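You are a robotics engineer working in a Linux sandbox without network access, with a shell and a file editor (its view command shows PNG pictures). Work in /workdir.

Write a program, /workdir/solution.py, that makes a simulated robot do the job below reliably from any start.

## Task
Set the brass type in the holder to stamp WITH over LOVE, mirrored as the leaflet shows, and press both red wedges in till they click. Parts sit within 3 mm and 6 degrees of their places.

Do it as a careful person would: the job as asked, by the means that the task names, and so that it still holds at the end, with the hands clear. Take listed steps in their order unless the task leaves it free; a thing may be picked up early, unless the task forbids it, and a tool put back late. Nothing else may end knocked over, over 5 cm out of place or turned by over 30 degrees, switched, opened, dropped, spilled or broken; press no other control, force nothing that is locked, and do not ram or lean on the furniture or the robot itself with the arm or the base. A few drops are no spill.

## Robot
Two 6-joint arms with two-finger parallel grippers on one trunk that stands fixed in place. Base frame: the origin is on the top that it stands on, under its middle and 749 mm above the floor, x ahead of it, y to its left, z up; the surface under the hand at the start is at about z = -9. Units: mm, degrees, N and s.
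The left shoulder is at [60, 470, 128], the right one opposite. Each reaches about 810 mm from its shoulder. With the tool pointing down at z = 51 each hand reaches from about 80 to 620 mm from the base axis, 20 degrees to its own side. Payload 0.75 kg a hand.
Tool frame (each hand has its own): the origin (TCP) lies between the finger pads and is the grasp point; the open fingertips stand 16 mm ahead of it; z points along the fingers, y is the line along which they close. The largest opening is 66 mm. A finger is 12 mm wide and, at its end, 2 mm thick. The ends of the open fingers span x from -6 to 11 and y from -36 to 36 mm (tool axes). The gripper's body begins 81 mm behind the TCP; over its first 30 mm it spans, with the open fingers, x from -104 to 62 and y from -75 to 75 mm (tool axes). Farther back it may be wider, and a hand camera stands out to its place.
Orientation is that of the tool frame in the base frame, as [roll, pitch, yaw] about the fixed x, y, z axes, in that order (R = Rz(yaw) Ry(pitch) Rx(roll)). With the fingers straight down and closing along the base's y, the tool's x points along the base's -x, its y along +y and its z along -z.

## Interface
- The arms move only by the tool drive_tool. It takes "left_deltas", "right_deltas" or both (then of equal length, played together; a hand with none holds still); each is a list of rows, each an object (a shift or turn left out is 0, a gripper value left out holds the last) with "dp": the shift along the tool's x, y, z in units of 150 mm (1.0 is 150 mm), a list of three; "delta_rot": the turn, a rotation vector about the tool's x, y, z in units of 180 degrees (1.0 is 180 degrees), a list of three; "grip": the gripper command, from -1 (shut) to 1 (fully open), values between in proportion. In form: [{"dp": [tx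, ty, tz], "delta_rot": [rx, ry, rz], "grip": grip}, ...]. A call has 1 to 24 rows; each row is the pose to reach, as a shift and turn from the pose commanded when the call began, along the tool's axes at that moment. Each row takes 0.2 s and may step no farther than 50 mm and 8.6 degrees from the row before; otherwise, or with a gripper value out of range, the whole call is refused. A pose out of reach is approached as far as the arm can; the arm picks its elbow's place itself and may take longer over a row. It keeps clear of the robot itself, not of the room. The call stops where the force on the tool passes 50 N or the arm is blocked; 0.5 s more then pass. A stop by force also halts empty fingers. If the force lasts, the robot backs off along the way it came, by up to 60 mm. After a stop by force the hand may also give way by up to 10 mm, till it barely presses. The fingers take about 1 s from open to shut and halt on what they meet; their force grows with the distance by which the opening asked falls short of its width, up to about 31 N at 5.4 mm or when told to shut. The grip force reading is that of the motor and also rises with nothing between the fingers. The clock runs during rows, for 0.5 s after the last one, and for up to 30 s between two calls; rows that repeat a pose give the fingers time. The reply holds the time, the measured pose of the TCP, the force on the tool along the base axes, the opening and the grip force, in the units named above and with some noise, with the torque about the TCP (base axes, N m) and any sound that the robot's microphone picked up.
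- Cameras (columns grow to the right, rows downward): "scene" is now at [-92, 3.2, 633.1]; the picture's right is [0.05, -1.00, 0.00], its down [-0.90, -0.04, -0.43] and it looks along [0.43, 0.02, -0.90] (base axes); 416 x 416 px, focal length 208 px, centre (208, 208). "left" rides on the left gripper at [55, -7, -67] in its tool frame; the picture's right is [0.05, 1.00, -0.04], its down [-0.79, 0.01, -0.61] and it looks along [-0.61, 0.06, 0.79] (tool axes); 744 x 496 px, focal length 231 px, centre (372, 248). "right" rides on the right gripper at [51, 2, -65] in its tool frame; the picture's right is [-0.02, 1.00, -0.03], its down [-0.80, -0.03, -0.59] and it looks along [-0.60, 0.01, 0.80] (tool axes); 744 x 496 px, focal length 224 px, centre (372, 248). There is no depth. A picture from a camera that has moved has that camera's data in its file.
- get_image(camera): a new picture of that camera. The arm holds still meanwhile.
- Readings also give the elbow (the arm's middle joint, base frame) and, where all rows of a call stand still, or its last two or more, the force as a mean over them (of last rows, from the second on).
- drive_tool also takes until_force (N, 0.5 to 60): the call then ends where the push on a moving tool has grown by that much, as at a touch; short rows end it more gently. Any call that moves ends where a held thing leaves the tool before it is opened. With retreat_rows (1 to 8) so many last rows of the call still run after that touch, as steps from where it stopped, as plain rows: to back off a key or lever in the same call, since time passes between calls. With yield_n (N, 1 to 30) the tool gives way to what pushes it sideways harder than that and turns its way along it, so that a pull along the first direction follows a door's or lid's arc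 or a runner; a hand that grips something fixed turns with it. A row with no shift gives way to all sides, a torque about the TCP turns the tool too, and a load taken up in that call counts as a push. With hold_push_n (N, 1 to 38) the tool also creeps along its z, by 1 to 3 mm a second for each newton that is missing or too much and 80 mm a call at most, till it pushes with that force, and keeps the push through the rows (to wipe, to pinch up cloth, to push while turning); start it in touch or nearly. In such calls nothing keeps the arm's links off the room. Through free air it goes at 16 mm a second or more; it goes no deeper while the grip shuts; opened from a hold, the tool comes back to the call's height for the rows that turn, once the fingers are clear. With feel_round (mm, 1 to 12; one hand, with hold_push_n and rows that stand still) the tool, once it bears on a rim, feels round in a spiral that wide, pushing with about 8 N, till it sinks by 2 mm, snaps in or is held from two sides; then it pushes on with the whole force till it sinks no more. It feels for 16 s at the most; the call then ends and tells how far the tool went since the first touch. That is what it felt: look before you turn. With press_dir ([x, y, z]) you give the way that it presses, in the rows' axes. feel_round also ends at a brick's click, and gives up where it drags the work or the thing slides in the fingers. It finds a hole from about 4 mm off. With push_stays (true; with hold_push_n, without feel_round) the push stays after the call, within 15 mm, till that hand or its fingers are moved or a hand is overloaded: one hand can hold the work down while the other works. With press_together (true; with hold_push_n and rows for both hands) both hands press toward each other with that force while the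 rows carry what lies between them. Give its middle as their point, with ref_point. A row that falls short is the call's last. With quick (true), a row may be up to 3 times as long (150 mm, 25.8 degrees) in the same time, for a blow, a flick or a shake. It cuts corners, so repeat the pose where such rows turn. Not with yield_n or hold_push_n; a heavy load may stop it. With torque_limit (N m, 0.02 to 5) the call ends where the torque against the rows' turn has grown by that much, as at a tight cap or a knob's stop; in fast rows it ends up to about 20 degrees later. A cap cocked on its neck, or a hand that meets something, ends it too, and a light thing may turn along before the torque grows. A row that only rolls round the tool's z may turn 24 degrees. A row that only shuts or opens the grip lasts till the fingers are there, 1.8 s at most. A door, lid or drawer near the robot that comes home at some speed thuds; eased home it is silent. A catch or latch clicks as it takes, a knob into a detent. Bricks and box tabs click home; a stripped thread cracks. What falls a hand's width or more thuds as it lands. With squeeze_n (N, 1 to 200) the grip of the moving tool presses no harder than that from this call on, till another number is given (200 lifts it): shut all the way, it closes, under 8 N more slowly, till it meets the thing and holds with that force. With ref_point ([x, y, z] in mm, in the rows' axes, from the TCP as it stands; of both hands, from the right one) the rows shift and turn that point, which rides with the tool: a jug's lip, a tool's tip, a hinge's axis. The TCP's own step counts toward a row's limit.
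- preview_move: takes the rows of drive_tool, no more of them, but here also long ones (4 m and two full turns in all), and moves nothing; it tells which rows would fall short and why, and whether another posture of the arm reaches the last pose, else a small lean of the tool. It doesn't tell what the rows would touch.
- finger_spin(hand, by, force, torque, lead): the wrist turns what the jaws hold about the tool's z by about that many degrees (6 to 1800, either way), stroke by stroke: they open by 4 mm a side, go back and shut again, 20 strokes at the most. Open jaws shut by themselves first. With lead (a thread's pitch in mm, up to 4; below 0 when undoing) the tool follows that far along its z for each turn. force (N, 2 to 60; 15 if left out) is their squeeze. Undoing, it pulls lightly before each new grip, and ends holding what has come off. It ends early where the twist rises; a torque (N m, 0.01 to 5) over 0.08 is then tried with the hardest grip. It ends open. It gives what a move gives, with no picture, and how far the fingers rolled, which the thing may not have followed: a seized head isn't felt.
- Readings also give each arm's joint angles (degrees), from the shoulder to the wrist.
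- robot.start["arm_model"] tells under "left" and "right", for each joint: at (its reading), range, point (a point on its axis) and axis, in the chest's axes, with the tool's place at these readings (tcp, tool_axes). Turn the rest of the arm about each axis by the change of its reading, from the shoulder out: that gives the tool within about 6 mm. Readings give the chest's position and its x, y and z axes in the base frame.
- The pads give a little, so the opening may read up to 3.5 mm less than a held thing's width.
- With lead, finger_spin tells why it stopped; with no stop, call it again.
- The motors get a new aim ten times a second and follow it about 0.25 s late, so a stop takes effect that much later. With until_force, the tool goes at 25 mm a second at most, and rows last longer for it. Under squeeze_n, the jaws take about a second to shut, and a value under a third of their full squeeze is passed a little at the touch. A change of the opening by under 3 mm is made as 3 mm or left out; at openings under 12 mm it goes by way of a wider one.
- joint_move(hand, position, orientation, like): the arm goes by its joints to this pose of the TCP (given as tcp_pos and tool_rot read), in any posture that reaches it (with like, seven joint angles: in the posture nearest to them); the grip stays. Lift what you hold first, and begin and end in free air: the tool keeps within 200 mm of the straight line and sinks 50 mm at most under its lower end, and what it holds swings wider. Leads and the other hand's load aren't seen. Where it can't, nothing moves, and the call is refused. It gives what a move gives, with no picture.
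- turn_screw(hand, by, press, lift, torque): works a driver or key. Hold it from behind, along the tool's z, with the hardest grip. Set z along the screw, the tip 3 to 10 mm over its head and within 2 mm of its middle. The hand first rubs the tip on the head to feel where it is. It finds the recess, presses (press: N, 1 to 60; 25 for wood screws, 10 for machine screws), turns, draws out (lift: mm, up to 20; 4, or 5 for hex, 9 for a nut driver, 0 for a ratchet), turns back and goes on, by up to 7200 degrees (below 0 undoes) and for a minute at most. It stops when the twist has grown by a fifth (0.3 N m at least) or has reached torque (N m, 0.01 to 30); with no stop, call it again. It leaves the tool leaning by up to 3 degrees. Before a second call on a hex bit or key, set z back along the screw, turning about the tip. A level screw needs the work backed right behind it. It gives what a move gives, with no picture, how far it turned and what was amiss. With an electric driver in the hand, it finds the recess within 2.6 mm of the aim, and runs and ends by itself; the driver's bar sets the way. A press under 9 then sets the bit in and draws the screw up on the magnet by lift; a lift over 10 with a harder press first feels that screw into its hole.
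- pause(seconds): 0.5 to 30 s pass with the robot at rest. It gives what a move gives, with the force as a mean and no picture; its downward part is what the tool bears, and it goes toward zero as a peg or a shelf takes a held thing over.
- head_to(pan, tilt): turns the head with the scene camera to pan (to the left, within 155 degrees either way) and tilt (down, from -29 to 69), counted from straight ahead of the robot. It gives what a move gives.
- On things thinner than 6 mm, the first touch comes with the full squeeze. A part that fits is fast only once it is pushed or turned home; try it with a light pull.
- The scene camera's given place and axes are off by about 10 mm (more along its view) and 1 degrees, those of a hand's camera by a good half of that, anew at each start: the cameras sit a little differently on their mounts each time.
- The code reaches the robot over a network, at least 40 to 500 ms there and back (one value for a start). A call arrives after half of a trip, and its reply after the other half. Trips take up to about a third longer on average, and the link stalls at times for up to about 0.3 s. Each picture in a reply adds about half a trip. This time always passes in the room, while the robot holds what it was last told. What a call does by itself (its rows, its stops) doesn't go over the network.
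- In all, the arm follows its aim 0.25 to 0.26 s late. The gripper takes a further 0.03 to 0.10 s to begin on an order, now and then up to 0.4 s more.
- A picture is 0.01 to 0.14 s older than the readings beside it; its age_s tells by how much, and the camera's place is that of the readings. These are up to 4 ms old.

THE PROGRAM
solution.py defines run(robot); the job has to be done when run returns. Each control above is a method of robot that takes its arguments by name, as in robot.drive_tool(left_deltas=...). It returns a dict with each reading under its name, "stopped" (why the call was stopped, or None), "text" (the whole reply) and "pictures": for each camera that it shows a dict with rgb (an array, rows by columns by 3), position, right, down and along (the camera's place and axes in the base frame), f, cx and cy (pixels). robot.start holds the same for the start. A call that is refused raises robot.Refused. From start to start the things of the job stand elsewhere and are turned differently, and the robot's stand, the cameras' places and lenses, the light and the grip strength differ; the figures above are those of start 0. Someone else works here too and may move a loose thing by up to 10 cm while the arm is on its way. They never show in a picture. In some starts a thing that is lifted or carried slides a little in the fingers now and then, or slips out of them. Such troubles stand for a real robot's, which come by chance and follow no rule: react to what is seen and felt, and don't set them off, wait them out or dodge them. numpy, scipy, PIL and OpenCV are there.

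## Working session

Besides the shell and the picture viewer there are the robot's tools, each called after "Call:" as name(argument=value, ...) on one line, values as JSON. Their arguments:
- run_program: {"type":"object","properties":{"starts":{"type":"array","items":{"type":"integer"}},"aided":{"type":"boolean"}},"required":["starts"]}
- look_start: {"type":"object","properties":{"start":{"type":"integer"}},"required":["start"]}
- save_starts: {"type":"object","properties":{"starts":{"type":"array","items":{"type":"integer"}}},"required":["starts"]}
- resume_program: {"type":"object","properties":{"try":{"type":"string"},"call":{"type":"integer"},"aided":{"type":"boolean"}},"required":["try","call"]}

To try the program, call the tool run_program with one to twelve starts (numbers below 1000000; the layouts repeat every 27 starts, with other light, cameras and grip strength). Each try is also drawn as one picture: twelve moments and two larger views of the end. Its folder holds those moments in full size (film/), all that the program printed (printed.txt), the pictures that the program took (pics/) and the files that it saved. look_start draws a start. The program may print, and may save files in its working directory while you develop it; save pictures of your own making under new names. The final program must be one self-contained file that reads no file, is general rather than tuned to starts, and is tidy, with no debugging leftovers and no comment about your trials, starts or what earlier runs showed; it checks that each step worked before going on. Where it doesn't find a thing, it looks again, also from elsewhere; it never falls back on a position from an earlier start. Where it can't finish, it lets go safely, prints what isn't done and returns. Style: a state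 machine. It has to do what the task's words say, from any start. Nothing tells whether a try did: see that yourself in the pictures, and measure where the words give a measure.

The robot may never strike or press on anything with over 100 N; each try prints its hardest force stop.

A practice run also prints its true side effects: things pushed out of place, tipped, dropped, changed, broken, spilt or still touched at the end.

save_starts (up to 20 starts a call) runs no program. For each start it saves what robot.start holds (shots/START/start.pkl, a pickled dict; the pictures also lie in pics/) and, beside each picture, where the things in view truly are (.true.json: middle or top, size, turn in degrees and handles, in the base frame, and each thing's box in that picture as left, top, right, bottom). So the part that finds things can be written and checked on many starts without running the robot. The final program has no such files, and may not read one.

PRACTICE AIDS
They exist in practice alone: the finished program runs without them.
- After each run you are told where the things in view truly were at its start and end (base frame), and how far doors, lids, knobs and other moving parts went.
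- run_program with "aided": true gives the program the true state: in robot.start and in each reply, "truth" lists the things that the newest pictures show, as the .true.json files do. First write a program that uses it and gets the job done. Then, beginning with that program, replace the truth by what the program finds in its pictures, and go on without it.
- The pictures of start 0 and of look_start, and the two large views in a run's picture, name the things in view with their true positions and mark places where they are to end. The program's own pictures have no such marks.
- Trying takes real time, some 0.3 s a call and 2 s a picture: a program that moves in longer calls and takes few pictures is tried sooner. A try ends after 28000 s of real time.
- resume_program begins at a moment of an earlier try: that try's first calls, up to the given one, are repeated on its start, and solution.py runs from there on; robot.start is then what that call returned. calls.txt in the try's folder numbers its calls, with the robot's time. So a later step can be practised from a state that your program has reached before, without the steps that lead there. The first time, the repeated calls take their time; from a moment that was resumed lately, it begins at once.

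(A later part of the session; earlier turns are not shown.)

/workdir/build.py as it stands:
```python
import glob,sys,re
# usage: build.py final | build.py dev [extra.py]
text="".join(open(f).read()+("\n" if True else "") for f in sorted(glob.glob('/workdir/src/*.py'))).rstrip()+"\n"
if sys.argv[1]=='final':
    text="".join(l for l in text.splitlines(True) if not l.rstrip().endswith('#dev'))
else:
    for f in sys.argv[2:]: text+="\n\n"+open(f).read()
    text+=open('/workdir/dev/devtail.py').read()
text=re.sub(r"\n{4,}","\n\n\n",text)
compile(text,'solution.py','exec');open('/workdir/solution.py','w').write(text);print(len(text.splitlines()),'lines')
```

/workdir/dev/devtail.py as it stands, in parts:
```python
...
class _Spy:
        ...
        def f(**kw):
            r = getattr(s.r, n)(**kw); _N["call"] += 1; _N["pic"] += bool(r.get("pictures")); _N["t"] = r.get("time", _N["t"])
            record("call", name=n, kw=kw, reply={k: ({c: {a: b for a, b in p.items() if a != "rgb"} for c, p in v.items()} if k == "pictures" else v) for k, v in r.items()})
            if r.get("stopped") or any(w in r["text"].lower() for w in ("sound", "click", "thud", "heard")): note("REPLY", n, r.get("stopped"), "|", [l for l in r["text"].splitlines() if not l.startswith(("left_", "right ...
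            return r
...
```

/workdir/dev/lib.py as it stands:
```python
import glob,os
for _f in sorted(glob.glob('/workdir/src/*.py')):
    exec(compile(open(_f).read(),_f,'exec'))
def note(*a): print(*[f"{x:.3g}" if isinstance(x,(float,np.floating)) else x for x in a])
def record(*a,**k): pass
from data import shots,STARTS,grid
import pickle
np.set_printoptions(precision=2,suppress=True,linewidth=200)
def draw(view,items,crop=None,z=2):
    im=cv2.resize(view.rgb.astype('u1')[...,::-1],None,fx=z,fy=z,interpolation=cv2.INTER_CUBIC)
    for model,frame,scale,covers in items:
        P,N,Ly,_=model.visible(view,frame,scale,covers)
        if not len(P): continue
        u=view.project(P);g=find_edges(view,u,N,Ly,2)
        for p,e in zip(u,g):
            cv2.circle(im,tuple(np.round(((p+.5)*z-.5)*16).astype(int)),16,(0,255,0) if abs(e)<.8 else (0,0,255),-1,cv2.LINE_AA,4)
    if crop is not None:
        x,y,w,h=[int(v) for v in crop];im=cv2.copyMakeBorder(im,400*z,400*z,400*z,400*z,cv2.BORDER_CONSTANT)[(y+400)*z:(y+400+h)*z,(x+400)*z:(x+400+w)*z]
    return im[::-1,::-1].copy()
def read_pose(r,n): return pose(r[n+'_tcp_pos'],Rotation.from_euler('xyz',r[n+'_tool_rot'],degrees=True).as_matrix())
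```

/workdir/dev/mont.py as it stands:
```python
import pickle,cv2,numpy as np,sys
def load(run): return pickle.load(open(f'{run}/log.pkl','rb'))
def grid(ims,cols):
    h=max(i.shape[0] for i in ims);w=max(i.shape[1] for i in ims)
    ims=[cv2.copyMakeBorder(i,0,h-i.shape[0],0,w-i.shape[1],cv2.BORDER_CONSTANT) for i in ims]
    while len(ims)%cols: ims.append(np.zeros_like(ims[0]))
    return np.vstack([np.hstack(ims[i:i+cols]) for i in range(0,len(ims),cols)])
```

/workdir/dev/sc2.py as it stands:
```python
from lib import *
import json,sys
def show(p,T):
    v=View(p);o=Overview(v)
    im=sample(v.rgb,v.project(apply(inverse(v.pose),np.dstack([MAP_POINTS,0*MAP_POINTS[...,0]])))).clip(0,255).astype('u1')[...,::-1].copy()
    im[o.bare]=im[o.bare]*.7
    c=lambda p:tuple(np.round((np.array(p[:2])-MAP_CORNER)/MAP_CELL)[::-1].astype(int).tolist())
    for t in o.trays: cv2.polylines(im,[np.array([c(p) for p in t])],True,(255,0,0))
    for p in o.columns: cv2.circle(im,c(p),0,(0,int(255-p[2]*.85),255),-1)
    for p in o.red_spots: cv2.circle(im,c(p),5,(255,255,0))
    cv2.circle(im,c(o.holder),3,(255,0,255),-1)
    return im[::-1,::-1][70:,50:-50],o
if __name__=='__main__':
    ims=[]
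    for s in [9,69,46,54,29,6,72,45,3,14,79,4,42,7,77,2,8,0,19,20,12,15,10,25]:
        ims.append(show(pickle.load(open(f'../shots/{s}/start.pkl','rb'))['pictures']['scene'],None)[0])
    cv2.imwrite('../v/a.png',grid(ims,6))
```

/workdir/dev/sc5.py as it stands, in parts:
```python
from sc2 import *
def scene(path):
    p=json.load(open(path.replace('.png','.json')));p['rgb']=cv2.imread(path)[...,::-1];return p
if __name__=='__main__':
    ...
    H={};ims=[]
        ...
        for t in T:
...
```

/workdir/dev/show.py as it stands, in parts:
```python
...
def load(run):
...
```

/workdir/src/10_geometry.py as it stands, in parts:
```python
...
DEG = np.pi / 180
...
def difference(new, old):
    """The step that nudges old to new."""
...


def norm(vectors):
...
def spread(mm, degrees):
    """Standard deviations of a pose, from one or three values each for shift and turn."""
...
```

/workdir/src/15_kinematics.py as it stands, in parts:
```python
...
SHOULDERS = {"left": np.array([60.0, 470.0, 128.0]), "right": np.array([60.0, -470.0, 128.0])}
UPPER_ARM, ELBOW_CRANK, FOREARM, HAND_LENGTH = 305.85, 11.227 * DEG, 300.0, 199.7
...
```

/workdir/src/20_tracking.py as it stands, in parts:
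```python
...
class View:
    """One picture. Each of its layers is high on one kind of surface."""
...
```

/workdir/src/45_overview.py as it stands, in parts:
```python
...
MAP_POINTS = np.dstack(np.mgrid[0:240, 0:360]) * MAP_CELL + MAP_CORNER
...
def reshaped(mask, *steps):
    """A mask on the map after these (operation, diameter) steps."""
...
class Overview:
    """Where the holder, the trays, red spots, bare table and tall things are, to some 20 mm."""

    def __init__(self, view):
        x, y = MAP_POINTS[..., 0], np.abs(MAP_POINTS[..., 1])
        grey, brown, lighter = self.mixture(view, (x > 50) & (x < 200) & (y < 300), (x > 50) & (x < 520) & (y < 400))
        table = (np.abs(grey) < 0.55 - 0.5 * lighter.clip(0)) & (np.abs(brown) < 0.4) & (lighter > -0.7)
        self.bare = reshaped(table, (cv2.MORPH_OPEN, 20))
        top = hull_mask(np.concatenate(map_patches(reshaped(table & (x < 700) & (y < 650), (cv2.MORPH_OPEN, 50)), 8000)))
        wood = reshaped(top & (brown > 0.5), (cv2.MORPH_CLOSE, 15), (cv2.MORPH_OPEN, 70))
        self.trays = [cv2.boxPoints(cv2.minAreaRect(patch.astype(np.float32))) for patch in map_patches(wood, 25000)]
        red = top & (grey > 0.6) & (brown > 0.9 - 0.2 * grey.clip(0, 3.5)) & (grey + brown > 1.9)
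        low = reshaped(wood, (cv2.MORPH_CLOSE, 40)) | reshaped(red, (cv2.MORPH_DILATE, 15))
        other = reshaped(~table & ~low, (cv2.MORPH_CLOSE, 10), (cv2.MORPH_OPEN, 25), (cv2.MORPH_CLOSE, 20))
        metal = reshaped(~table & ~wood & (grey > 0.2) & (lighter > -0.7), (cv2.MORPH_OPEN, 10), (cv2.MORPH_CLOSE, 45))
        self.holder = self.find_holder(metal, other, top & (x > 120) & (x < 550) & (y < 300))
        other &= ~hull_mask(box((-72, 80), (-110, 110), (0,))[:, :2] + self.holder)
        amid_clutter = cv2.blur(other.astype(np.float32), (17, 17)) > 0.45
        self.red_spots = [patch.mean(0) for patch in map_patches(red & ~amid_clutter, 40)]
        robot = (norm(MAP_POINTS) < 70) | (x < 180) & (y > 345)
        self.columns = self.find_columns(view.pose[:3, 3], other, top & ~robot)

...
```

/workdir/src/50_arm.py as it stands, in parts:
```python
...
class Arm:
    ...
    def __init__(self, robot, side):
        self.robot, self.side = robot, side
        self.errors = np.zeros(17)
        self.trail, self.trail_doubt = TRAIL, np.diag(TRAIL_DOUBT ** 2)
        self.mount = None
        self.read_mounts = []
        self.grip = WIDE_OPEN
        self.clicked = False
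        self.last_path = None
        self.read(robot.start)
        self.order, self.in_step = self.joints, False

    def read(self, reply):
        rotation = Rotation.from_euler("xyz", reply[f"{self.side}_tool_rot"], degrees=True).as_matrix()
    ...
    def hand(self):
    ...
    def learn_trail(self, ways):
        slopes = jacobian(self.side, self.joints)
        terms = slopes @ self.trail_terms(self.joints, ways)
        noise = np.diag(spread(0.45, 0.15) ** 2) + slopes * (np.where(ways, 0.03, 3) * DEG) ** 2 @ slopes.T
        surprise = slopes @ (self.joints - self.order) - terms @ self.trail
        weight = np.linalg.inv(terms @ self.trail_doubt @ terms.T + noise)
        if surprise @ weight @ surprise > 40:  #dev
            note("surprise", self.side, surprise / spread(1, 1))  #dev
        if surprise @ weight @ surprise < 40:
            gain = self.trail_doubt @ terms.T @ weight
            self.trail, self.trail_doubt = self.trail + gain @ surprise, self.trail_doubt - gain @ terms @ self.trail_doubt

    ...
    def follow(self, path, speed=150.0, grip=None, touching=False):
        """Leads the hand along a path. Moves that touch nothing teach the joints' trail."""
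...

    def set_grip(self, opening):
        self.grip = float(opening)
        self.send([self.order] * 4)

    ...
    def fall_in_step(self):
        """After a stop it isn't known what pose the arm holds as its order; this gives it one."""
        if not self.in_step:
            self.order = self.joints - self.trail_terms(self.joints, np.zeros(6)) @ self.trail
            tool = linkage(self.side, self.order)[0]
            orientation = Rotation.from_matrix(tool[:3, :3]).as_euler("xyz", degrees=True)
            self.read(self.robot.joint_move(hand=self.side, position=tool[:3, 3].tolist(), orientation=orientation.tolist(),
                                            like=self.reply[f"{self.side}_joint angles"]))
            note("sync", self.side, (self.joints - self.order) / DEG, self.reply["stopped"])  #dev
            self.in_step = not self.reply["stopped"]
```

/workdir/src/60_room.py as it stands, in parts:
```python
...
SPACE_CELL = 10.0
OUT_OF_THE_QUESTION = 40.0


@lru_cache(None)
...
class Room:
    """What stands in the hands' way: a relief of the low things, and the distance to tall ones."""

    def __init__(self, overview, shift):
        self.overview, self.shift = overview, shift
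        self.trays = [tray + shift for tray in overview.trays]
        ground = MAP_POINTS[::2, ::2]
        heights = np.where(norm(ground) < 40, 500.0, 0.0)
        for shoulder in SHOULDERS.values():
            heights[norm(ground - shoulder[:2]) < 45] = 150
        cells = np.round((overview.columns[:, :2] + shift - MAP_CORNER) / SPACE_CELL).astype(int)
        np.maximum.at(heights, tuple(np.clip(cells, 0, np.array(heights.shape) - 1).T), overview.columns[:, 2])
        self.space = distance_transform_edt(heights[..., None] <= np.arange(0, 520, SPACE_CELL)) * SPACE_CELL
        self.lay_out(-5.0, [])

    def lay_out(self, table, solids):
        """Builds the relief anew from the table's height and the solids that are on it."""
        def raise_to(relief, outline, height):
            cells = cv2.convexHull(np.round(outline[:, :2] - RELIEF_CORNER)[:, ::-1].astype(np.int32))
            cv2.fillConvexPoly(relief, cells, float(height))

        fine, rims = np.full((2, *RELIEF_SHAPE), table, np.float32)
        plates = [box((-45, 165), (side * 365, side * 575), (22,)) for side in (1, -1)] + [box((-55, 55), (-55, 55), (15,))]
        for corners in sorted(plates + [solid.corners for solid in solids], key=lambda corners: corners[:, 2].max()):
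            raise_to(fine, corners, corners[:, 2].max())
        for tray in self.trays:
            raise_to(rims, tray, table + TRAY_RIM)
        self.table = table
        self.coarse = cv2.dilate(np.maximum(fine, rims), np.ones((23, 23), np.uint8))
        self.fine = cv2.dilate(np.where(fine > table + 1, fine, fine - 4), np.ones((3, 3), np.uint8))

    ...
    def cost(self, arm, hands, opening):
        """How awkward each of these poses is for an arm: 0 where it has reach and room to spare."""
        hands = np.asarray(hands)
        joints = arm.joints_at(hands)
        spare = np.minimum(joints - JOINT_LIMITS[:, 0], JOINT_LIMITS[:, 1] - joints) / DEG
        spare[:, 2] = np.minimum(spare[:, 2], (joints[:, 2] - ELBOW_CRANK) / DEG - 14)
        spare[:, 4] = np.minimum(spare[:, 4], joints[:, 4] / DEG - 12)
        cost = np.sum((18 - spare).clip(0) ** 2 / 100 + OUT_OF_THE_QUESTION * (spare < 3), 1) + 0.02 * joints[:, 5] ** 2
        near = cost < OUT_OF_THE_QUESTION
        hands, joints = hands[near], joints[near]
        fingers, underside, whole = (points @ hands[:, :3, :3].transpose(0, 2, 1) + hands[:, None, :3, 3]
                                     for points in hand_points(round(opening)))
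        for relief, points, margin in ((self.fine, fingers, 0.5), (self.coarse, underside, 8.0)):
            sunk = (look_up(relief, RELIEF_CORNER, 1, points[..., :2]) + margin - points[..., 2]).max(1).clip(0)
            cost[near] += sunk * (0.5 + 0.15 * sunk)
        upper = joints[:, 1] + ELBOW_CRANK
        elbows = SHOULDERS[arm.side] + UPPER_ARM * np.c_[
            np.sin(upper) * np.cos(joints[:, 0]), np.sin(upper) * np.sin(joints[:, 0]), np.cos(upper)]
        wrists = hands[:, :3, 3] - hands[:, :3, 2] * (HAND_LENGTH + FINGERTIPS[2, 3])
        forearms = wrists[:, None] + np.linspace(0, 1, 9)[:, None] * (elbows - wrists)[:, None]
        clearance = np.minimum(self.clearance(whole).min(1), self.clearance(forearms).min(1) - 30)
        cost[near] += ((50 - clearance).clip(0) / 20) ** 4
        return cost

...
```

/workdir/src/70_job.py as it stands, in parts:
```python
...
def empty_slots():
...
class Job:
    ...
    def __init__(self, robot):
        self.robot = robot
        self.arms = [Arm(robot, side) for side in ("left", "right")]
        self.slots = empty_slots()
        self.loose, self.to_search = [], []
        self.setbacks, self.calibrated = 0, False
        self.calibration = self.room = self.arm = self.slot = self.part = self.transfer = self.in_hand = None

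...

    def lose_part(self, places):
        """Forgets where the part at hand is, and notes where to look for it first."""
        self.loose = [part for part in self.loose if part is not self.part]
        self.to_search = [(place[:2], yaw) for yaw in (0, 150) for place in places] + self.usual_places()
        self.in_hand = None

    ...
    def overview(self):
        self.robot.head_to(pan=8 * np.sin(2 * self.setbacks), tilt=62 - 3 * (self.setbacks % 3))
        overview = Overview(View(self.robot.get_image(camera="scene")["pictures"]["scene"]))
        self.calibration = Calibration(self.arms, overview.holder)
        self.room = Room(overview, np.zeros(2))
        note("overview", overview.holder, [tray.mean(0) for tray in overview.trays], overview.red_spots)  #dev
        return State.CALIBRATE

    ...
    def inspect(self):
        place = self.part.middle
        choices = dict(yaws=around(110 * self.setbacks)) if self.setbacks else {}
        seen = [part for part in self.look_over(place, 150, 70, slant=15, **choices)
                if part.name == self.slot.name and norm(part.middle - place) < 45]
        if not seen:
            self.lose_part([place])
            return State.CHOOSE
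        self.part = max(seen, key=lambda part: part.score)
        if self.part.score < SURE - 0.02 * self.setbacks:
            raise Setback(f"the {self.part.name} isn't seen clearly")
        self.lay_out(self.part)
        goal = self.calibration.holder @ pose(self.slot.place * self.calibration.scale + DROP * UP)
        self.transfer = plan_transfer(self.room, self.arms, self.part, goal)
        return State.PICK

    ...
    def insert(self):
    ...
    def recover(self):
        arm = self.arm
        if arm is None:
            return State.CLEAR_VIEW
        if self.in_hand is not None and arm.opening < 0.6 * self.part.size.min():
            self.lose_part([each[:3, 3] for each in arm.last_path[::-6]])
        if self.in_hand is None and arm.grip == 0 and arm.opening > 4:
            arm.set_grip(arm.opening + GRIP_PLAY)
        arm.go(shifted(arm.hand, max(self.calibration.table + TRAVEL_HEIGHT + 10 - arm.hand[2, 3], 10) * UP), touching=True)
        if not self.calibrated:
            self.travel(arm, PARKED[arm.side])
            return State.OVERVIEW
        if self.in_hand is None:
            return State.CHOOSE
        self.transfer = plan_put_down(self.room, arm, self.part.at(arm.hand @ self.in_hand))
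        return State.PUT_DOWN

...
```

```bash
cd /workdir; grep -n -B12 -A22 "held thing" runs/014_start1/notes.txt | grep -v "calibration" | cut -c1-200 | head -48; echo; grep "track\|at grasp\|surprise\|press\|SETBACK\|plan" runs/014_start1/notes.txt | tail -14| cut -c1-170; echo; grep "track\|at grasp\|surprise\|press\|SETBACK\|plan\|path\|sync\|REPLY" runs/014_start2/notes.txt | cut -c1-170 | head -50
```

```text
147-[109 p42 214s] STATE CHOOSE
148-[109 p42 214s] STATE INSPECT
149-[111 p43 219s] found H 0.978 [ 360.16 -391.08 7.01] -5.35 [ 0. -0. 1.] 155
150-[111 p43 219s] plan H right costs 0.0564 0.246 0 grasp z [ 0.17 -0. -0.98] to [354.49 57.55 6.24] [0. 0. 1.]
151-[111 p43 219s] STATE PICK
152-[113 p44 224s] track 0.971 [ 0.11 -0.04 -0.57 -0.15 -0.5 0.15] ground -4.93
153-[115 p45 226s] track 0.94 [-0.21 -0.09 0.11 -0.21 0.53 -0.14] ground -4.78
154-[117 p46 229s] track 0.94 [ 0.07 0.2 0.17 -0.11 0.15 0.03] ground -4.67
155-[117 p46 229s] at grasp [ 0.55 -0.17 0.13 -0.22 -0.09 -0.09] 35.1
156-[118 p46 231s] closed 25.4 26.2 33.1
157-[120 p47 233s] in hand H 0.915 [ 0.1 -0. -0.2 -0. -0. 0. ] 0.915 [ 0.1 -0. -0.3 -0. 0. 0. ]
158-[120 p47 233s] STATE INSERT
159:[121 p47 236s] REPLY drive_tool stopped in row 10 (right hand): the held thing left the tool; the commanded pose is now the measured one | ["right joints allow a turn about the tool's z of: [110.0
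160:[121 p47 236s] SETBACK the right arm was stopped: stopped in row 10 (right hand): the held thing left the tool; the commanded pose is now the measured one
161-[121 p47 236s] STATE RECOVER
162-[122 p47 238s] STATE CHOOSE
163-[122 p47 238s] STATE SEARCH
164-[123 p47 239s] sync right [ 0.01 0.92 0.36 -0.1 -0.06 0.05] None
165-[125 p47 248s] surprise left [-0.09 -0.08 -4.11 0.03 0.56 0.07]
166-[126 p48 248s] found W 0.921 [360.46 -5.5 12.53] -0.322 [0.03 0.02 1. ] -84.8
167-[126 p48 248s] found T 0.943 [356.16 34.15 14.33] 1.39 [0.02 0.04 1. ] -84.9
168-[126 p48 248s] found wedge 0.882 [427.8 15.11 -1.05] -9.56 [-0.47 -0.88 0. ] -39.2
169-[126 p48 248s] STATE CHOOSE
170-[126 p48 248s] STATE SEARCH
171-[127 p48 251s] surprise left [ 0.2 -0.97 -5.3 0.14 0.42 0.05]
172-[128 p49 251s] found W 0.952 [360.66 -4.26 14.05] 1.69 [ 0. -0. 1.] -84.3
173-[128 p49 251s] found T 0.98 [356.69 34.7 14.61] 2.25 [-0.01 -0. 1. ] -84.4
174-[128 p49 251s] found wedge 0.882 [428.09 14.93 -0.81] -9.35 [-0.47 -0.88 -0.01] 11.2
175-[128 p49 251s] STATE CHOOSE
176-[128 p49 251s] STATE SEARCH
177-[129 p49 257s] surprise left [ 0.73 -0.62 -3.85 -0.15 0.66 -0.13]
178-[131 p50 261s] found F 0.959 [ 314.67 -207.04 0.28] -12.2 [-0.01 0.02 1. ] -52.9
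179-[131 p50 261s] found wedge 0.944 [428.48 14.88 -0.93] -9.47 [-0.47 -0.88 -0.01] 59.1
180-[131 p50 261s] STATE CHOOSE
181-[131 p50 261s] STATE SEARCH
182-[133 p51 264s] found F 0.971 [ 313.9 -204.13 -0.27] -12.7 [ 0.01 -0. 1. ] -53.3

[185 p71 359s] surprise left [-1.61 -0.33 -3.66 0.29 0.35 -0.3 ]
[186 p72 359s] track 0.911 [ 0.21 -0.21 0.01 0.11 -0.34 0.35] ground -3.95
[186 p72 359s] at grasp [ 0.03 -1.7 3.87 0.74 0.1 0.69] 35.6
[186 p72 359s] SETBACK the fingers didn't get round the wedge
[188 p72 365s] surprise left [-0.52 -0.9 -4.32 0.06 0.5 -0.17]
[189 p73 365s] plan wedge left costs 0.0518 0.00551 0 grasp z [ 0. 0. -1.] to [352.77 78.47 6.33] [0. 0. 1.]
[190 p73 368s] surprise left [-1.68 0.09 -4.26 0.16 0.61 0.11]
[191 p74 368s] track 0.957 [-0.05 0.01 0.33 0.45 0.37 -0.08] ground -3.74
[192 p74 370s] surprise left [-1.87 0.16 -4.05 -0.08 0.52 0.27]
[193 p75 370s] track 0.936 [-0.06 0.08 -0.12 0.72 0.03 -0.03] ground -3.75
[194 p75 373s] surprise left [-2.2 0.1 -4.38 -0.18 0.63 0.09]
[195 p76 373s] track 0.883 [-0.08 0.34 0.14 0.35 0.08 -0.16] ground -3.65
[195 p76 373s] at grasp [-0.35 -2.05 4.23 0.47 -0.56 -0.24] 35.6
[195 p76 373s] SETBACK the fingers didn't get round the wedge

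[1 p0 1s] sync left [-0.02 0.8 0.46 0.14 -0.03 0.01] None
[3 p0 6s] sync right [-0.03 1.2 0.46 -0. 0.09 -0.11] None
[39 p13 107s] REPLY drive_tool stopped in row 12 (left hand): the arm was blocked; the commanded pose is now the measured one | ["left joints allow a turn about the tool'
[39 p13 107s] SETBACK the left arm was stopped: stopped in row 12 (left hand): the arm was blocked; the commanded pose is now the measured one
[41 p13 110s] sync left [-0.05 0.41 0.38 0.01 -0.01 0.16] None
[43 p14 114s] plan W left costs 0.0288 0.00429 0 grasp z [ 0. 0. -1.] to [361.93 -2.9 10.82] [0. 0. 1.]
[46 p15 122s] track 0.941 [ 0.09 -0.06 -0.24 -0.29 -0.32 -0.16] ground 0.925
[48 p16 125s] track 0.931 [ 0.28 -0.14 0.08 -0.08 -0.15 -0.05] ground 0.994
[50 p17 128s] track 0.913 [-0.1 -0.1 0.12 -0.03 -0.03 -0.05] ground 1.11
[50 p17 128s] at grasp [-1.05 0.52 -0.12 -0.3 0.01 -0.26] 33
[68 p22 174s] surprise right [-3.23 2.09 -5.43 0. 0.72 -0.06]
[69 p23 174s] plan I right costs 0.0889 0.0271 0 grasp z [ 0. 0. -1.] to [360.03 17.46 11.32] [0. 0. 1.]
[71 p23 181s] surprise right [-3.52 0.39 -5.7 -0.12 0.84 0.03]
[72 p24 181s] track 0.97 [ 0.26 0.09 -0.07 -0. 0.75 -0.16] ground 1.54
[73 p24 184s] surprise right [-4.35 0.13 -7.13 -0.1 0.89 0.63]
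[74 p25 184s] track 0.962 [ 0.29 -0.14 0.3 0.1 0.05 -0.04] ground 1.85
[75 p25 187s] surprise right [-4.28 0.23 -6.15 -0.36 1.07 0.33]
[76 p26 187s] track 0.927 [-0.17 -0.27 -0.15 -0.12 0.12 0.53] ground 1.65
[76 p26 187s] at grasp [-4.3 1.46 6.36 -0.61 -0.8 0.19] 33
[76 p26 187s] SETBACK the fingers didn't get round the I
[78 p26 193s] surprise right [-3.72 1.15 -6.26 0.03 1.19 0.38]
[79 p27 193s] plan I right costs 0.0916 0.0271 0 grasp z [ 0. 0. -1.] to [360.03 17.46 11.32] [0. 0. 1.]
[80 p27 196s] surprise right [-4.12 0.74 -6.12 -0.1 1.08 0.3 ]
[81 p28 196s] track 0.967 [-0.16 0.14 0.05 0.06 0.19 0.09] ground 1.61
[82 p28 199s] surprise right [-4.08 0.49 -6.06 0. 0.97 0.36]
[83 p29 199s] track 0.961 [ 0.02 -0.13 0.09 0.21 -0.12 -0.18] ground 1.75
[84 p29 201s] surprise right [-4.69 0.74 -6.63 -0.22 1.24 0.31]
[85 p30 201s] track 0.929 [ 0.25 -0.1 0.05 0.02 0.19 -0.04] ground 1.78
[85 p30 201s] at grasp [-4.95 1.59 6.63 -0.66 -0.91 -0.35] 33
[85 p30 201s] SETBACK the fingers didn't get round the I
[87 p30 208s] surprise right [-2.48 -0.11 -6.11 -0.25 0.94 -0.17]
[88 p31 208s] plan I right costs 0.0908 0.0271 0 grasp z [ 0. 0. -1.] to [360.03 17.46 11.32] [0. 0. 1.]
[89 p31 211s] surprise right [-5.06 1.26 -6.29 -0.08 0.97 0.03]
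[90 p32 211s] track 0.973 [-0.19 -0.02 -0.04 0.07 0.24 0.01] ground 1.52
[91 p32 214s] surprise right [-4.39 0.37 -6.13 -0.22 1.24 0.19]
[92 p33 214s] track 0.962 [ 0.09 -0.13 0.12 0. -0. 0.07] ground 1.64
[93 p33 217s] surprise right [-4.42 0.61 -6.33 -0.11 1.22 0.16]
[94 p34 217s] track 0.931 [ 0.12 -0.1 0.25 0.11 0.19 -0.07] ground 1.87
[94 p34 217s] at grasp [-4.84 1.77 6.43 -0.65 -0.89 -0.22] 33
[94 p34 217s] SETBACK the fingers didn't get round the I
[97 p34 228s] surprise right [-3.13 0.94 -5.87 0.03 1.01 0.33]
[98 p35 228s] plan I right costs 0.0904 0.0271 0 grasp z [ 0. 0. -1.] to [360.03 17.46 11.32] [0. 0. 1.]
[100 p35 236s] surprise right [-3. 0.52 -6.46 -0.15 0.86 0.05]
[101 p36 236s] track 0.969 [ 0.27 -0.24 0.01 -0.38 0.46 -0.28] ground 1.66
[102 p36 238s] surprise right [-3.87 0.14 -5.83 -0.11 1.02 -0.02]
[103 p37 238s] track 0.963 [ 0.13 -0. 0.39 0.04 0.33 0.25] ground 1.99
[104 p37 241s] surprise right [-3.99 0.49 -5.82 -0.14 1.17 0.29]
[105 p38 241s] track 0.928 [-0.15 0.04 -0.22 0.16 -0.04 -0.03] ground 1.81
[105 p38 241s] at grasp [-4.08 1.42 5.53 -0.87 -0.99 -0.37] 33
[105 p38 241s] SETBACK the fingers didn't get round the I
```

```bash
cd /workdir/dev && python3 - <<'EOF'
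from show import *
L,view=load('014_start2')
for m in L:
    if m['kind']=='call' and m['call'] in (37,39,40,41) and m['name']!='get_image':
        r=m['reply'];print(m['call'],m['name'],len(m['kw'].get('left_deltas',[])),[l for l in r['text'].splitlines() if not l.startswith(('right','chest','head'))])
    if m['kind']=='move' and 33<m['call']<44: print(m['call'],m['side'],m['before']/DEG,m['targets'][-1]/DEG)
EOF
grep -n "overview\|wedge" ../runs/014_start2/notes.txt | head -5 | cut -c1-250; sed -n 182,215p ../runs/014_start1/notes.txt | grep -v calib | cut -c1-150
```

```text
34 left [ -5.3  -23.66 101.42   1.3  102.57  -6.12] [-25.56  -0.52 111.6   -1.37  84.2  -10.34]
37 drive_tool 12 ['time: 102.5', 'left_tcp_pos: [311.3, 357.4, 128.4]', 'left_tool_rot: [-179.4, -5.8, 45.4]', 'left_force: [8.3, -5.4, 2.8]', 'left_torque: [0.28, 0.24, 0.03]', 'left_opening: 66.0', 'left_gripper_force: 0.1', 'left_joint angles: [28.3, -13.0, 0.0, 123.8, -6.2, 68.2, -104.1]', 'left_elbow: [51.9, 475.1, 433.9]', "left joints allow a turn about the tool's z of: [70.0, -280.0]"]
37 left [-25.57  -0.37 111.56  -1.36  83.96 -10.39] [-28.17 -12.81 123.73   6.01  68.26 104.58]
39 drive_tool 12 ['time: 106.7', 'left_tcp_pos: [169.2, 296.8, 103.8]', 'left_tool_rot: [-179.1, -5.8, 23.2]', 'left_force: [0.8, -0.1, -0.7]', 'left_torque: [-0.1, 0.09, 0.03]', 'left_opening: 66.0', 'left_gripper_force: 0.0', 'left_joint angles: [63.5, -23.9, 0.0, 138.4, -6.4, 66.3, -90.6]', 'left_elbow: [30.1, 530.2, 426.1]', "left joints allow a turn about the tool's z of: [80.0, -260.0]", 'the left upper arm leant on something, up to 44 N', 'hardest press of base, trunk or arm so far: 41 N', 'stops so far: 1', 'stopped in row 12 (left hand): the arm was blocked; the commanded pose is now the measured one']
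40 drive_tool 6 ['time: 108.8', 'left_tcp_pos: [169.4, 295.1, 111.8]', 'left_tool_rot: [-178.5, -5.4, 22.9]', 'left_force: [5.2, -13.4, -14.3]', 'left_torque: [-0.28, -0.21, -0.08]', 'left_opening: 66.0', 'left_gripper_force: 0.0', 'left_joint angles: [63.4, -24.0, 0.0, 136.6, -6.0, 68.6, -91.5]', 'left_elbow: [30.1, 530.2, 426.1]', "left joints allow a turn about the tool's z of: [80.0, -260.0]", 'the left upper arm leant on something, up to 22 N', 'hardest press of base, trunk or arm so far: 41 N', 'stops so far: 1']
40 left [-63.47 -23.99 138.37   6.38  66.31  90.69] [-63.46 -24.93 136.98   6.29  68.63  90.92]
41 joint_move 0 ['time: 110.0', 'left_tcp_pos: [169.4, 294.8, 111.8]', 'left_tool_rot: [-178.5, -5.4, 22.7]', 'left_force: [2.3, -6.6, 1.4]', 'left_torque: [0.29, 0.23, 0.02]', 'left_opening: 66.0', 'left_gripper_force: 0.1', 'left_joint angles: [63.4, -24.0, 0.0, 136.6, -5.9, 68.5, -91.6]', 'left_elbow: [30.1, 530.2, 426.1]', 'the left upper arm leant on something, up to 29 N', 'hardest press of base, trunk or arm so far: 41 N', 'stops so far: 1']
42 left [-63.33 -23.91 136.62   5.9   68.52  91.68] [-37.06 -15.91 141.57  28.83  45.63  62.27]
5:[6 p1 13s] overview [335. 30.] [array([304.25, 344.75], dtype=float32), array([ 325.73, -265.85], dtype=float32)] [array([150.77, 284.23]), array([ 377.5, -345. ])]
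29:[28 p10 74s] found wedge 0.896 [ 371.08 -338.74 10.14] -0.596 [-0. 0.02 1. ] 55.4
34:[31 p11 83s] found wedge 0.923 [ 370.93 -338.94 9.93] -0.721 [-0. 0.01 1. ] 54.9
[133 p51 264s] found F 0.971 [ 313.9 -204.13 -0.27] -12.7 [ 0.01 -0. 1. ] -53.3
[133 p51 264s] found H 0.973 [ 360.09 -317.67 6.2 ] -6.27 [-0. 0.01 1. ] 147
[133 p51 264s] found L 0.962 [ 283.33 -300.15 7.66] -4.75 [0. 0.01 1. ] 79.5
[133 p51 264s] STATE CHOOSE
[133 p51 264s] STATE INSPECT
[135 p52 268s] found H 0.98 [ 360.11 -316.2 6.93] -5.4 [-0. -0. 1.] 147
[135 p52 268s] found E 0.944 [ 410.18 -306.62 6.63] -5.79 [-0.01 -0. 1. ] 35.7
[135 p52 268s] plan H right costs 0.0435 0.246 0 grasp z [ 0.17 -0. -0.98] to [354.49 57.55 6.24] [0. 0. 1.]
[135 p52 268s] STATE PICK
[137 p53 273s] track 0.97 [ 0.38 -0.03 -0.7 -0.04 -0.29 0.16] ground -5.1
[139 p54 276s] track 0.964 [-0.05 0.06 0.16 0.21 0.42 -0.09] ground -4.87
[141 p55 278s] track 0.949 [-0.32 -0.06 0.23 -0.25 0.36 0.06] ground -4.69
[141 p55 278s] at grasp [-1.21 0.51 -0.47 -0.68 -0.39 -0.07] 35.1
[142 p55 280s] closed 25.4 26.2 32.6
[144 p56 282s] in hand H 0.933 [-0.4 -0.1 -0.7 0.2 -0.2 0.1] 0.933 [-0.4 -0.1 -0.9 0.2 -0.3 0.1]
[144 p56 282s] STATE INSERT
[147 p57 290s] in hand H 0.403 [-0.6 0.2 0.6 -0.2 1.9 0. ] 0.968 [-1.4 0. 2.8 -0.1 -3.2 -0. ]
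[147 p57 290s] holder 0.834 274 [1.14 1.18 1.12] [-0.06 -0.32 -0.15]
[147 p57 290s] over slot [-1.9 -0.41 33.59 0.3 -3.12 0.57]
[149 p58 292s] in hand H 0.963 [ 0. -0. 0. -0. 0.1 0. ] 0.964 [ 0.1 0. 0. -0. 0.1 0. ]
[149 p58 292s] holder 0.853 274 [1.13 1.15 1.12] [ 0.18 0.11 -0.03]
[149 p58 292s] over slot [-2.83 -0.31 23.36 0.01 -0.3 0.01]
[151 p59 294s] in hand H 0.963 [ 0.1 -0.1 0. 0.2 0.2 0.1] 0.964 [ 0.1 -0.1 -0. 0.2 0.2 0.1]
[151 p59 294s] holder 0.752 255 [1.13 1.14 1.12] [-0.12 0.09 -0.12]
[151 p59 294s] over slot [-2.74 -0.37 11.97 -0.16 -0.07 -0. ]
[152 p59 297s] down [-2.32 -0.07 3.21 -0.2 -0.05 -0.15]
[153 p59 299s] slid [ 0.41 -0.74 0.21 -0.22 -0.06 0.03]
[155 p59 303s] STATE CHECK_SLOT
[156 p60 303s] holder 0.837 329 [1.12 1.12 1.12] [-0.23 0. 0.05]
[156 p60 303s] SET H 0.989 [-0.45 -0.95 0.61] -0.236 2
```

```bash
cd /workdir && cat > dev/x_around.py <<'EOF'
def run(robot):
    for pan, tilt in ((75, 25), (0, 45), (-75, 25)):
        robot.head_to(pan=pan, tilt=tilt); robot.get_image(camera="scene")
EOF
python3 build.py dev dev/x_around.py; python3 - <<'EOF'
import cv2,numpy as np,sys
sys.path.insert(0,'/workdir/dev')
from mont import grid
cv2.imwrite('/tmp/m.png',grid([cv2.imread(f'/workdir/runs/014_start2/pics/{f}') for f in sorted(__import__('os').listdir('/workdir/runs/014_start2/pics')) if f.endswith('scene.png')],2))
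EOF
```

```text
1767 lines
```

Call:
resume_program(try="014_start2", call=39)

```text
start 2: the program ran to its end; ended at 115 s after 6 calls; force stops 0; side effects: none; picture: runs/015_start2/film.png
truly, at the start (base frame, mm): letter w type middle [333.0, 373.0, 13.0], turned 46.0 degrees; letter i type middle [388.0, -247.0, 13.0], turned -27.0 degrees; letter t type middle [320.0, 438.0, 13.0], turned 49.0 degrees; letter h type middle [226.0, 399.0, 13.0], turned -2.0 degrees; letter l type middle [272.0, -185.0, 13.0], turned 85.0 degrees; letter o type middle [293.0, 266.0, 13.0], turned -33.0 degrees; letter v type middle [281.0, -338.0, 13.0], turned 89.0 degrees; letter e type middle [296.0, -274.0, 13.0], turned 16.0 degrees; locking wedge middle [154.0, 282.0, 5.0], turned 163.0 degrees; locking wedge middle [371.0, -336.0, 13.0], turned -124.0 degrees; letter n type middle [379.0, 288.0, 13.0], turned -71.0 degrees; letter a type middle [265.0, 331.0, 13.0], turned -71.0 degrees; wooden type tray middle [310.0, 346.0, 2.0], turned -71.0 degrees; letter f type middle [368.0, -182.0, 14.0], turned -83.0 degrees; glue remover bottle middle [443.0, 543.0, 110.0], turned 161.0 degrees; wooden type tray middle [331.0, -264.0, 2.0], turned -83.0 degrees
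truly, at the end (base frame, mm): letter w type middle [333.0, 373.0, 13.0], turned 46.0 degrees; letter i type middle [388.0, -247.0, 13.0], turned -27.0 degrees; letter t type middle [320.0, 438.0, 13.0], turned 49.0 degrees; letter l type middle [272.0, -185.0, 13.0], turned 85.0 degrees; letter o type middle [293.0, 266.0, 13.0], turned -33.0 degrees; letter v type middle [281.0, -338.0, 13.0], turned 89.0 degrees; letter e type middle [296.0, -274.0, 13.0], turned 16.0 degrees; locking wedge middle [371.0, -336.0, 13.0], turned -124.0 degrees; letter a type middle [265.0, 331.0, 13.0], turned -71.0 degrees; wooden type tray middle [310.0, 346.0, 2.0], turned -71.0 degrees; letter n type middle [379.0, 288.0, 13.0], turned -71.0 degrees; glue bottle middle [519.0, -327.0, 84.0], turned 179.0 degrees; wooden type tray middle [331.0, -264.0, 2.0], turned -83.0 degrees; glue remover bottle middle [443.0, 543.0, 110.0], turned 161.0 degrees; letter f type middle [368.0, -182.0, 14.0], turned -83.0 degrees
[6 p3 114s] cpu 0.0312
```

```bash
cd /workdir && python3 - <<'EOF'
import cv2,numpy as np,sys,glob
sys.path.insert(0,'/workdir/dev')
from mont import grid
cv2.imwrite('/tmp/m.png',grid([cv2.imread(f) for f in sorted(glob.glob('/workdir/runs/015_start2/pics/*scene.png'))],3))
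EOF
```

```text
(no output)
```

View /tmp/m.png

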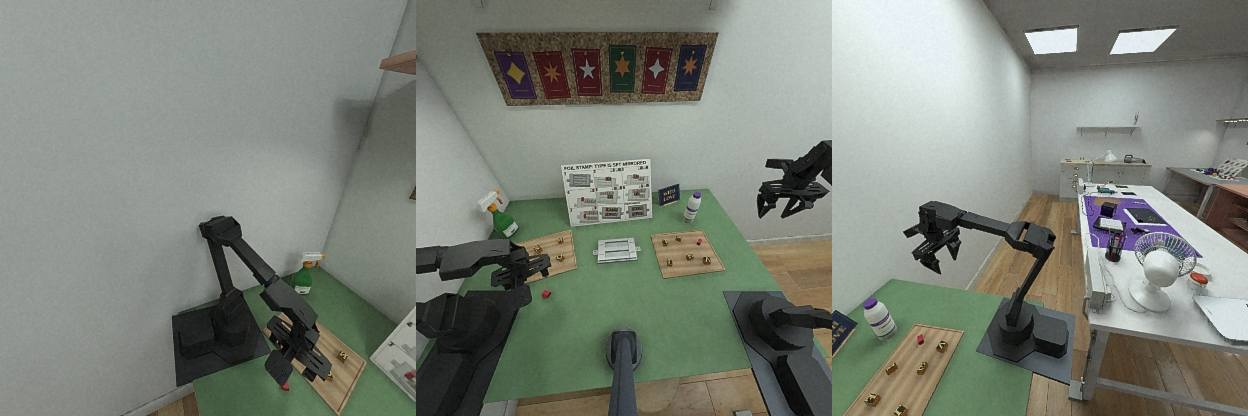

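```bash
cd /workdir/dev; python3 - <<'EOF'
from sc5 import *
for l in range(27):
    out=[]
    for s in (l,l+27,l+54):
        if s>79: continue
        p=scene(f'../shots/{s}/pics/000_scene.png');o=Overview(View(p))
        row=[]
        for x in (250,450):
            i=int((x+100)/5);ys=MAP_POINTS[i,:,1][o.bare[i-8:i+9].any(0)&(np.abs(MAP_POINTS[i,:,1])<700)];row.append((int(ys.max()),int(ys.min())))
        out.append(row)
    T=[t for s in (l,l+27) for c in('scene','left','right') for t in json.load(open(f'../shots/{s}/pics/000_{c}.true.json'))['things']]
    P=np.array([t['centre'][:2] for t in T if 'wedge' in t['name'] or t['name'][:8] in ['letter '+c for c in 'withlove']])
    w=[t['centre'][:2] for t in T if 'wedge' in t['name'] and t['tilt']>45]
    print(l,np.median(out,0).astype(int).ravel(),'parts',P[P[:,1].argmax()],P[P[:,1].argmin()],'x',P[:,0].min(),P[:,0].max(),'lying',w[0] if w else None)
EOF
```

```text
0 [ 640 -565  640 -550] parts [250. 419.] [ 269. -361.] x 233.0 443.0 lying [443.0, 82.0]
1 [ 635 -580  660 -565] parts [324. 415.] [ 360. -389.] x 224.0 430.0 lying [430.0, 17.0]
2 [ 615 -585  620 -545] parts [320. 438.] [ 281. -338.] x 154.0 388.0 lying [154.0, 282.0]
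3 [ 600 -590  615 -480] parts [397. 383.] [ 287. -393.] x 214.0 397.0 lying [214.0, 92.0]
4 [ 600 -600  605 -585] parts [149. 327.] [ 324. -341.] x 149.0 366.0 lying [366.0, -2.0]
5 [ 615 -575  610 -535] parts [288. 447.] [ 283. -325.] x 179.0 375.0 lying [375.0, -31.0]
6 [ 635 -550  645 -540] parts [222. 425.] [ 264. -350.] x 187.0 364.0 lying [364.0, 71.0]
7 [ 610 -575  585 -510] parts [294. 355.] [ 346. -351.] x 230.0 364.0 lying [359.0, -82.0]
8 [ 600 -595  435 -620] parts [283. 338.] [ 289. -329.] x 205.0 375.0 lying [375.0, -34.0]
9 [ 625 -540  605 -555] parts [367. 450.] [ 268. -317.] x 149.0 447.0 lying [149.0, 192.0]
10 [ 695 -525  695 -510] parts [303. 445.] [ 301. -292.] x 155.0 326.0 lying [155.0, 171.0]
11 [ 635 -565  610 -585] parts [352. 417.] [ 315. -285.] x 230.0 501.0 lying [501.0, 127.0]
12 [ 620 -580  635 -560] parts [337. 420.] [ 329. -329.] x 156.0 378.0 lying [156.0, 24.0]
13 [ 665 -530  660 -525] parts [219. 400.] [  77. -308.] x 40.0 328.0 lying [328.0, 42.0]
14 [ 640 -535  645 -505] parts [303. 401.] [ 294. -329.] x 227.0 380.0 lying [376.0, 25.0]
15 [ 605 -555  605 -555] parts [262. 365.] [ 367. -366.] x 260.0 378.0 lying [364.0, 17.0]
16 [ 675 -520  695 -495] parts [350. 423.] [ 217. -324.] x 121.0 350.0 lying [121.0, 71.0]
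17 [ 590 -595  580 -605] parts [209. 377.] [ 306. -375.] x 163.0 442.0 lying [442.0, 202.0]
18 [ 650 -530  655 -525] parts [343. 389.] [ 199. -306.] x 199.0 343.0 lying [225.0, 150.0]
19 [ 635 -560  605 -560] parts [353. 391.] [ 261. -267.] x 136.0 489.0 lying [489.0, 273.0]
20 [ 580 -580  575 -580] parts [358. 339.] [ 314. -396.] x 188.0 358.0 lying [188.0, -91.0]
21 [ 580 -620  560 -555] parts [250. 352.] [ 183. -367.] x 176.0 350.0 lying [348.0, -107.0]
22 [ 625 -560  625 -555] parts [306. 369.] [ 193. -323.] x 167.0 431.0 lying [431.0, -152.0]
23 [ 620 -580  415 -570] parts [233. 356.] [ 264. -383.] x 201.0 344.0 lying [238.0, 12.0]
24 [ 675 -535  670 -375] parts [337. 474.] [ 283. -295.] x 168.0 365.0 lying [168.0, 207.0]
25 [ 695 -500  695 -485] parts [311. 476.] [ 286. -294.] x 152.0 407.0 lying [407.0, -14.0]
26 [ 630 -550  632 -550] parts [248. 451.] [ 345. -339.] x 178.0 346.0 lying [178.0, 179.0]
```

```bash
cd /workdir && python3 - <<'EOF'
def edit(p,*pairs):
    s=open(p).read()
    for a,b in pairs:
        assert s.count(a)==1,(p,a,s.count(a));s=s.replace(a,b)
    open(p,'w').write(s)
open('dev/ed.py','w').write('''def edit(p,*pairs):
    p='/workdir/'+p;s=open(p).read()
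    for a,b in pairs:
        assert s.count(a)==1,(p,a,s.count(a));s=s.replace(a,b)
    open(p,'w').write(s)
def between(p,a,b,new):
    p='/workdir/'+p;s=open(p).read();i=s.index(a);j=len(s) if b is None else s.index(b,i+1)
    open(p,'w').write(s[:i]+new+s[j:])
''')
edit('src/50_arm.py',
("                self.order, self.in_step = self.joints, False\n                return False\n","                for arm in (self, self.other):\n                    arm.read(self.reply)\n                    arm.order, arm.in_step = arm.joints, False\n                return False\n"),
("        self.last_path = None\n","        self.other = self.last_path = None\n"),
("        if surprise @ weight @ surprise < 40:\n            gain","        self.in_step &= surprise @ weight @ surprise < 40\n        if self.in_step:\n            gain"),
("    def set_grip(self","""    def back_off(self):
        \"\"\"Goes a little way back along the path on which the arm was stopped.\"\"\"
        reached = np.argmin([norm(difference(each, self.hand) / spread(3, 1)) for each in self.last_path])
        self.follow(self.last_path[reached::-1][:5], 60, touching=True)

    def set_grip(self"""),
('"""After a stop it isn\'t known what pose the arm holds as its order; this gives it one."""','"""After a stop it is only roughly known what pose the arm holds as its order; this gives it one."""'))
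edit('src/45_overview.py',
("        wood = reshaped(","        self.sides = np.array([np.median(np.max(side * MAP_POINTS[..., 1] * top, 1)[50:110]) for side in (1, -1)])\n        wood = reshaped("),
("(x < 700) & (y < 650)","(x < 700) & (y < 720)"),
('"""Where the holder, the trays, red spots, bare table and tall things are, to some 20 mm."""','"""Where the table\'s sides, the holder, the trays, red spots, bare table and tall things are, to some 20 mm."""'))
edit('src/60_room.py',
("OUT_OF_THE_QUESTION = 40.0\n","OUT_OF_THE_QUESTION = 40.0\nROBOT_HALF_WIDTH = 575.0\n"),
("        ground = MAP_POINTS[::2, ::2]\n","        self.walls = np.maximum(overview.sides + shift[1] * np.array([1, -1]) - 20, ROBOT_HALF_WIDTH)\n        ground = MAP_POINTS[::2, ::2]\n"),
("(side * 365, side * 575)","(side * 365, side * ROBOT_HALF_WIDTH)"),
("""        upper = joints[:, 1] + ELBOW_CRANK
        elbows = SHOULDERS[arm.side] + UPPER_ARM * np.c_[
            np.sin(upper) * np.cos(joints[:, 0]), np.sin(upper) * np.sin(joints[:, 0]), np.cos(upper)]
""","""        elbows, elbow_backs = (SHOULDERS[arm.side] + UPPER_ARM * np.c_[
            np.sin(upper) * np.cos(joints[:, 0]), np.sin(upper) * np.sin(joints[:, 0]), np.cos(upper)]
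            for upper in (joints[:, 1] + ELBOW_CRANK, joints[:, 1] - 6 * DEG))
"""),
("        cost[near] += ((50 - clearance).clip(0) / 20) ** 4\n","""        across = np.c_[whole[..., 1], elbow_backs[:, 1]]
        to_wall = np.minimum(self.walls[0] - across, self.walls[1] + across).min(1)
        cost[near] += ((50 - clearance).clip(0) / 20) ** 4 + ((40 - to_wall).clip(0) / 13) ** 4
"""),
('"""What stands in the hands\' way: a relief of the low things, and the distance to tall ones."""','"""What stands in the arms\' way: a relief of the low things, the distance to tall ones, and\n    the walls that may stand at the table\'s sides."""'))
edit('src/70_job.py',
("        self.slots = empty_slots()\n","        self.arms[0].other, self.arms[1].other = self.arms[::-1]\n        self.slots = empty_slots()\n"),
("            self.lose_part([each[:3, 3] for each in arm.last_path[::-6]])\n","            self.lose_part(arm.hand[:3, 3])\n        elif arm.reply[\"stopped\"]:\n            arm.back_off()\n"),
("def lose_part(self, places):","def lose_part(self, place):"),
("[(place[:2], yaw) for yaw in (0, 150) for place in places]","[(place[:2], yaw) for yaw in (0, 150)]"),
("self.lose_part([place])","self.lose_part(place)"),
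("overview.red_spots)  #dev","overview.red_spots, overview.sides)  #dev"))
EOF
python3 build.py dev; cd dev; python3 - <<'EOF'
from sc5 import *
print([Overview(View(scene(f'../shots/{s}/pics/000_scene.png'))).sides.astype(int).tolist() for s in range(54)])
EOF
```

```text
1779 lines
[[685, 555], [655, 575], [620, 560], [605, 600], [580, 595], [590, 535], [640, 550], [585, 580], [580, 555], [600, 545], [715, 520], [625, 570], [615, 575], [665, 530], [610, 550], [605, 555], [700, 505], [590, 595], [655, 545], [625, 572], [590, 580], [580, 580], [625, 557], [570, 550], [680, 525], [705, 485], [625, 535], [610, 565], [640, 550], [620, 577], [610, 560], [600, 575], [620, 575], [665, 550], [600, 580], [650, 615], [620, 555], [715, 495], [660, 545], [670, 570], [665, 520], [710, 505], [580, 570], [675, 515], [562, 630], [655, 530], [620, 550], [555, 580], [575, 620], [615, 560], [620, 575], [697, 472], [705, 545], [640, 565]]
```

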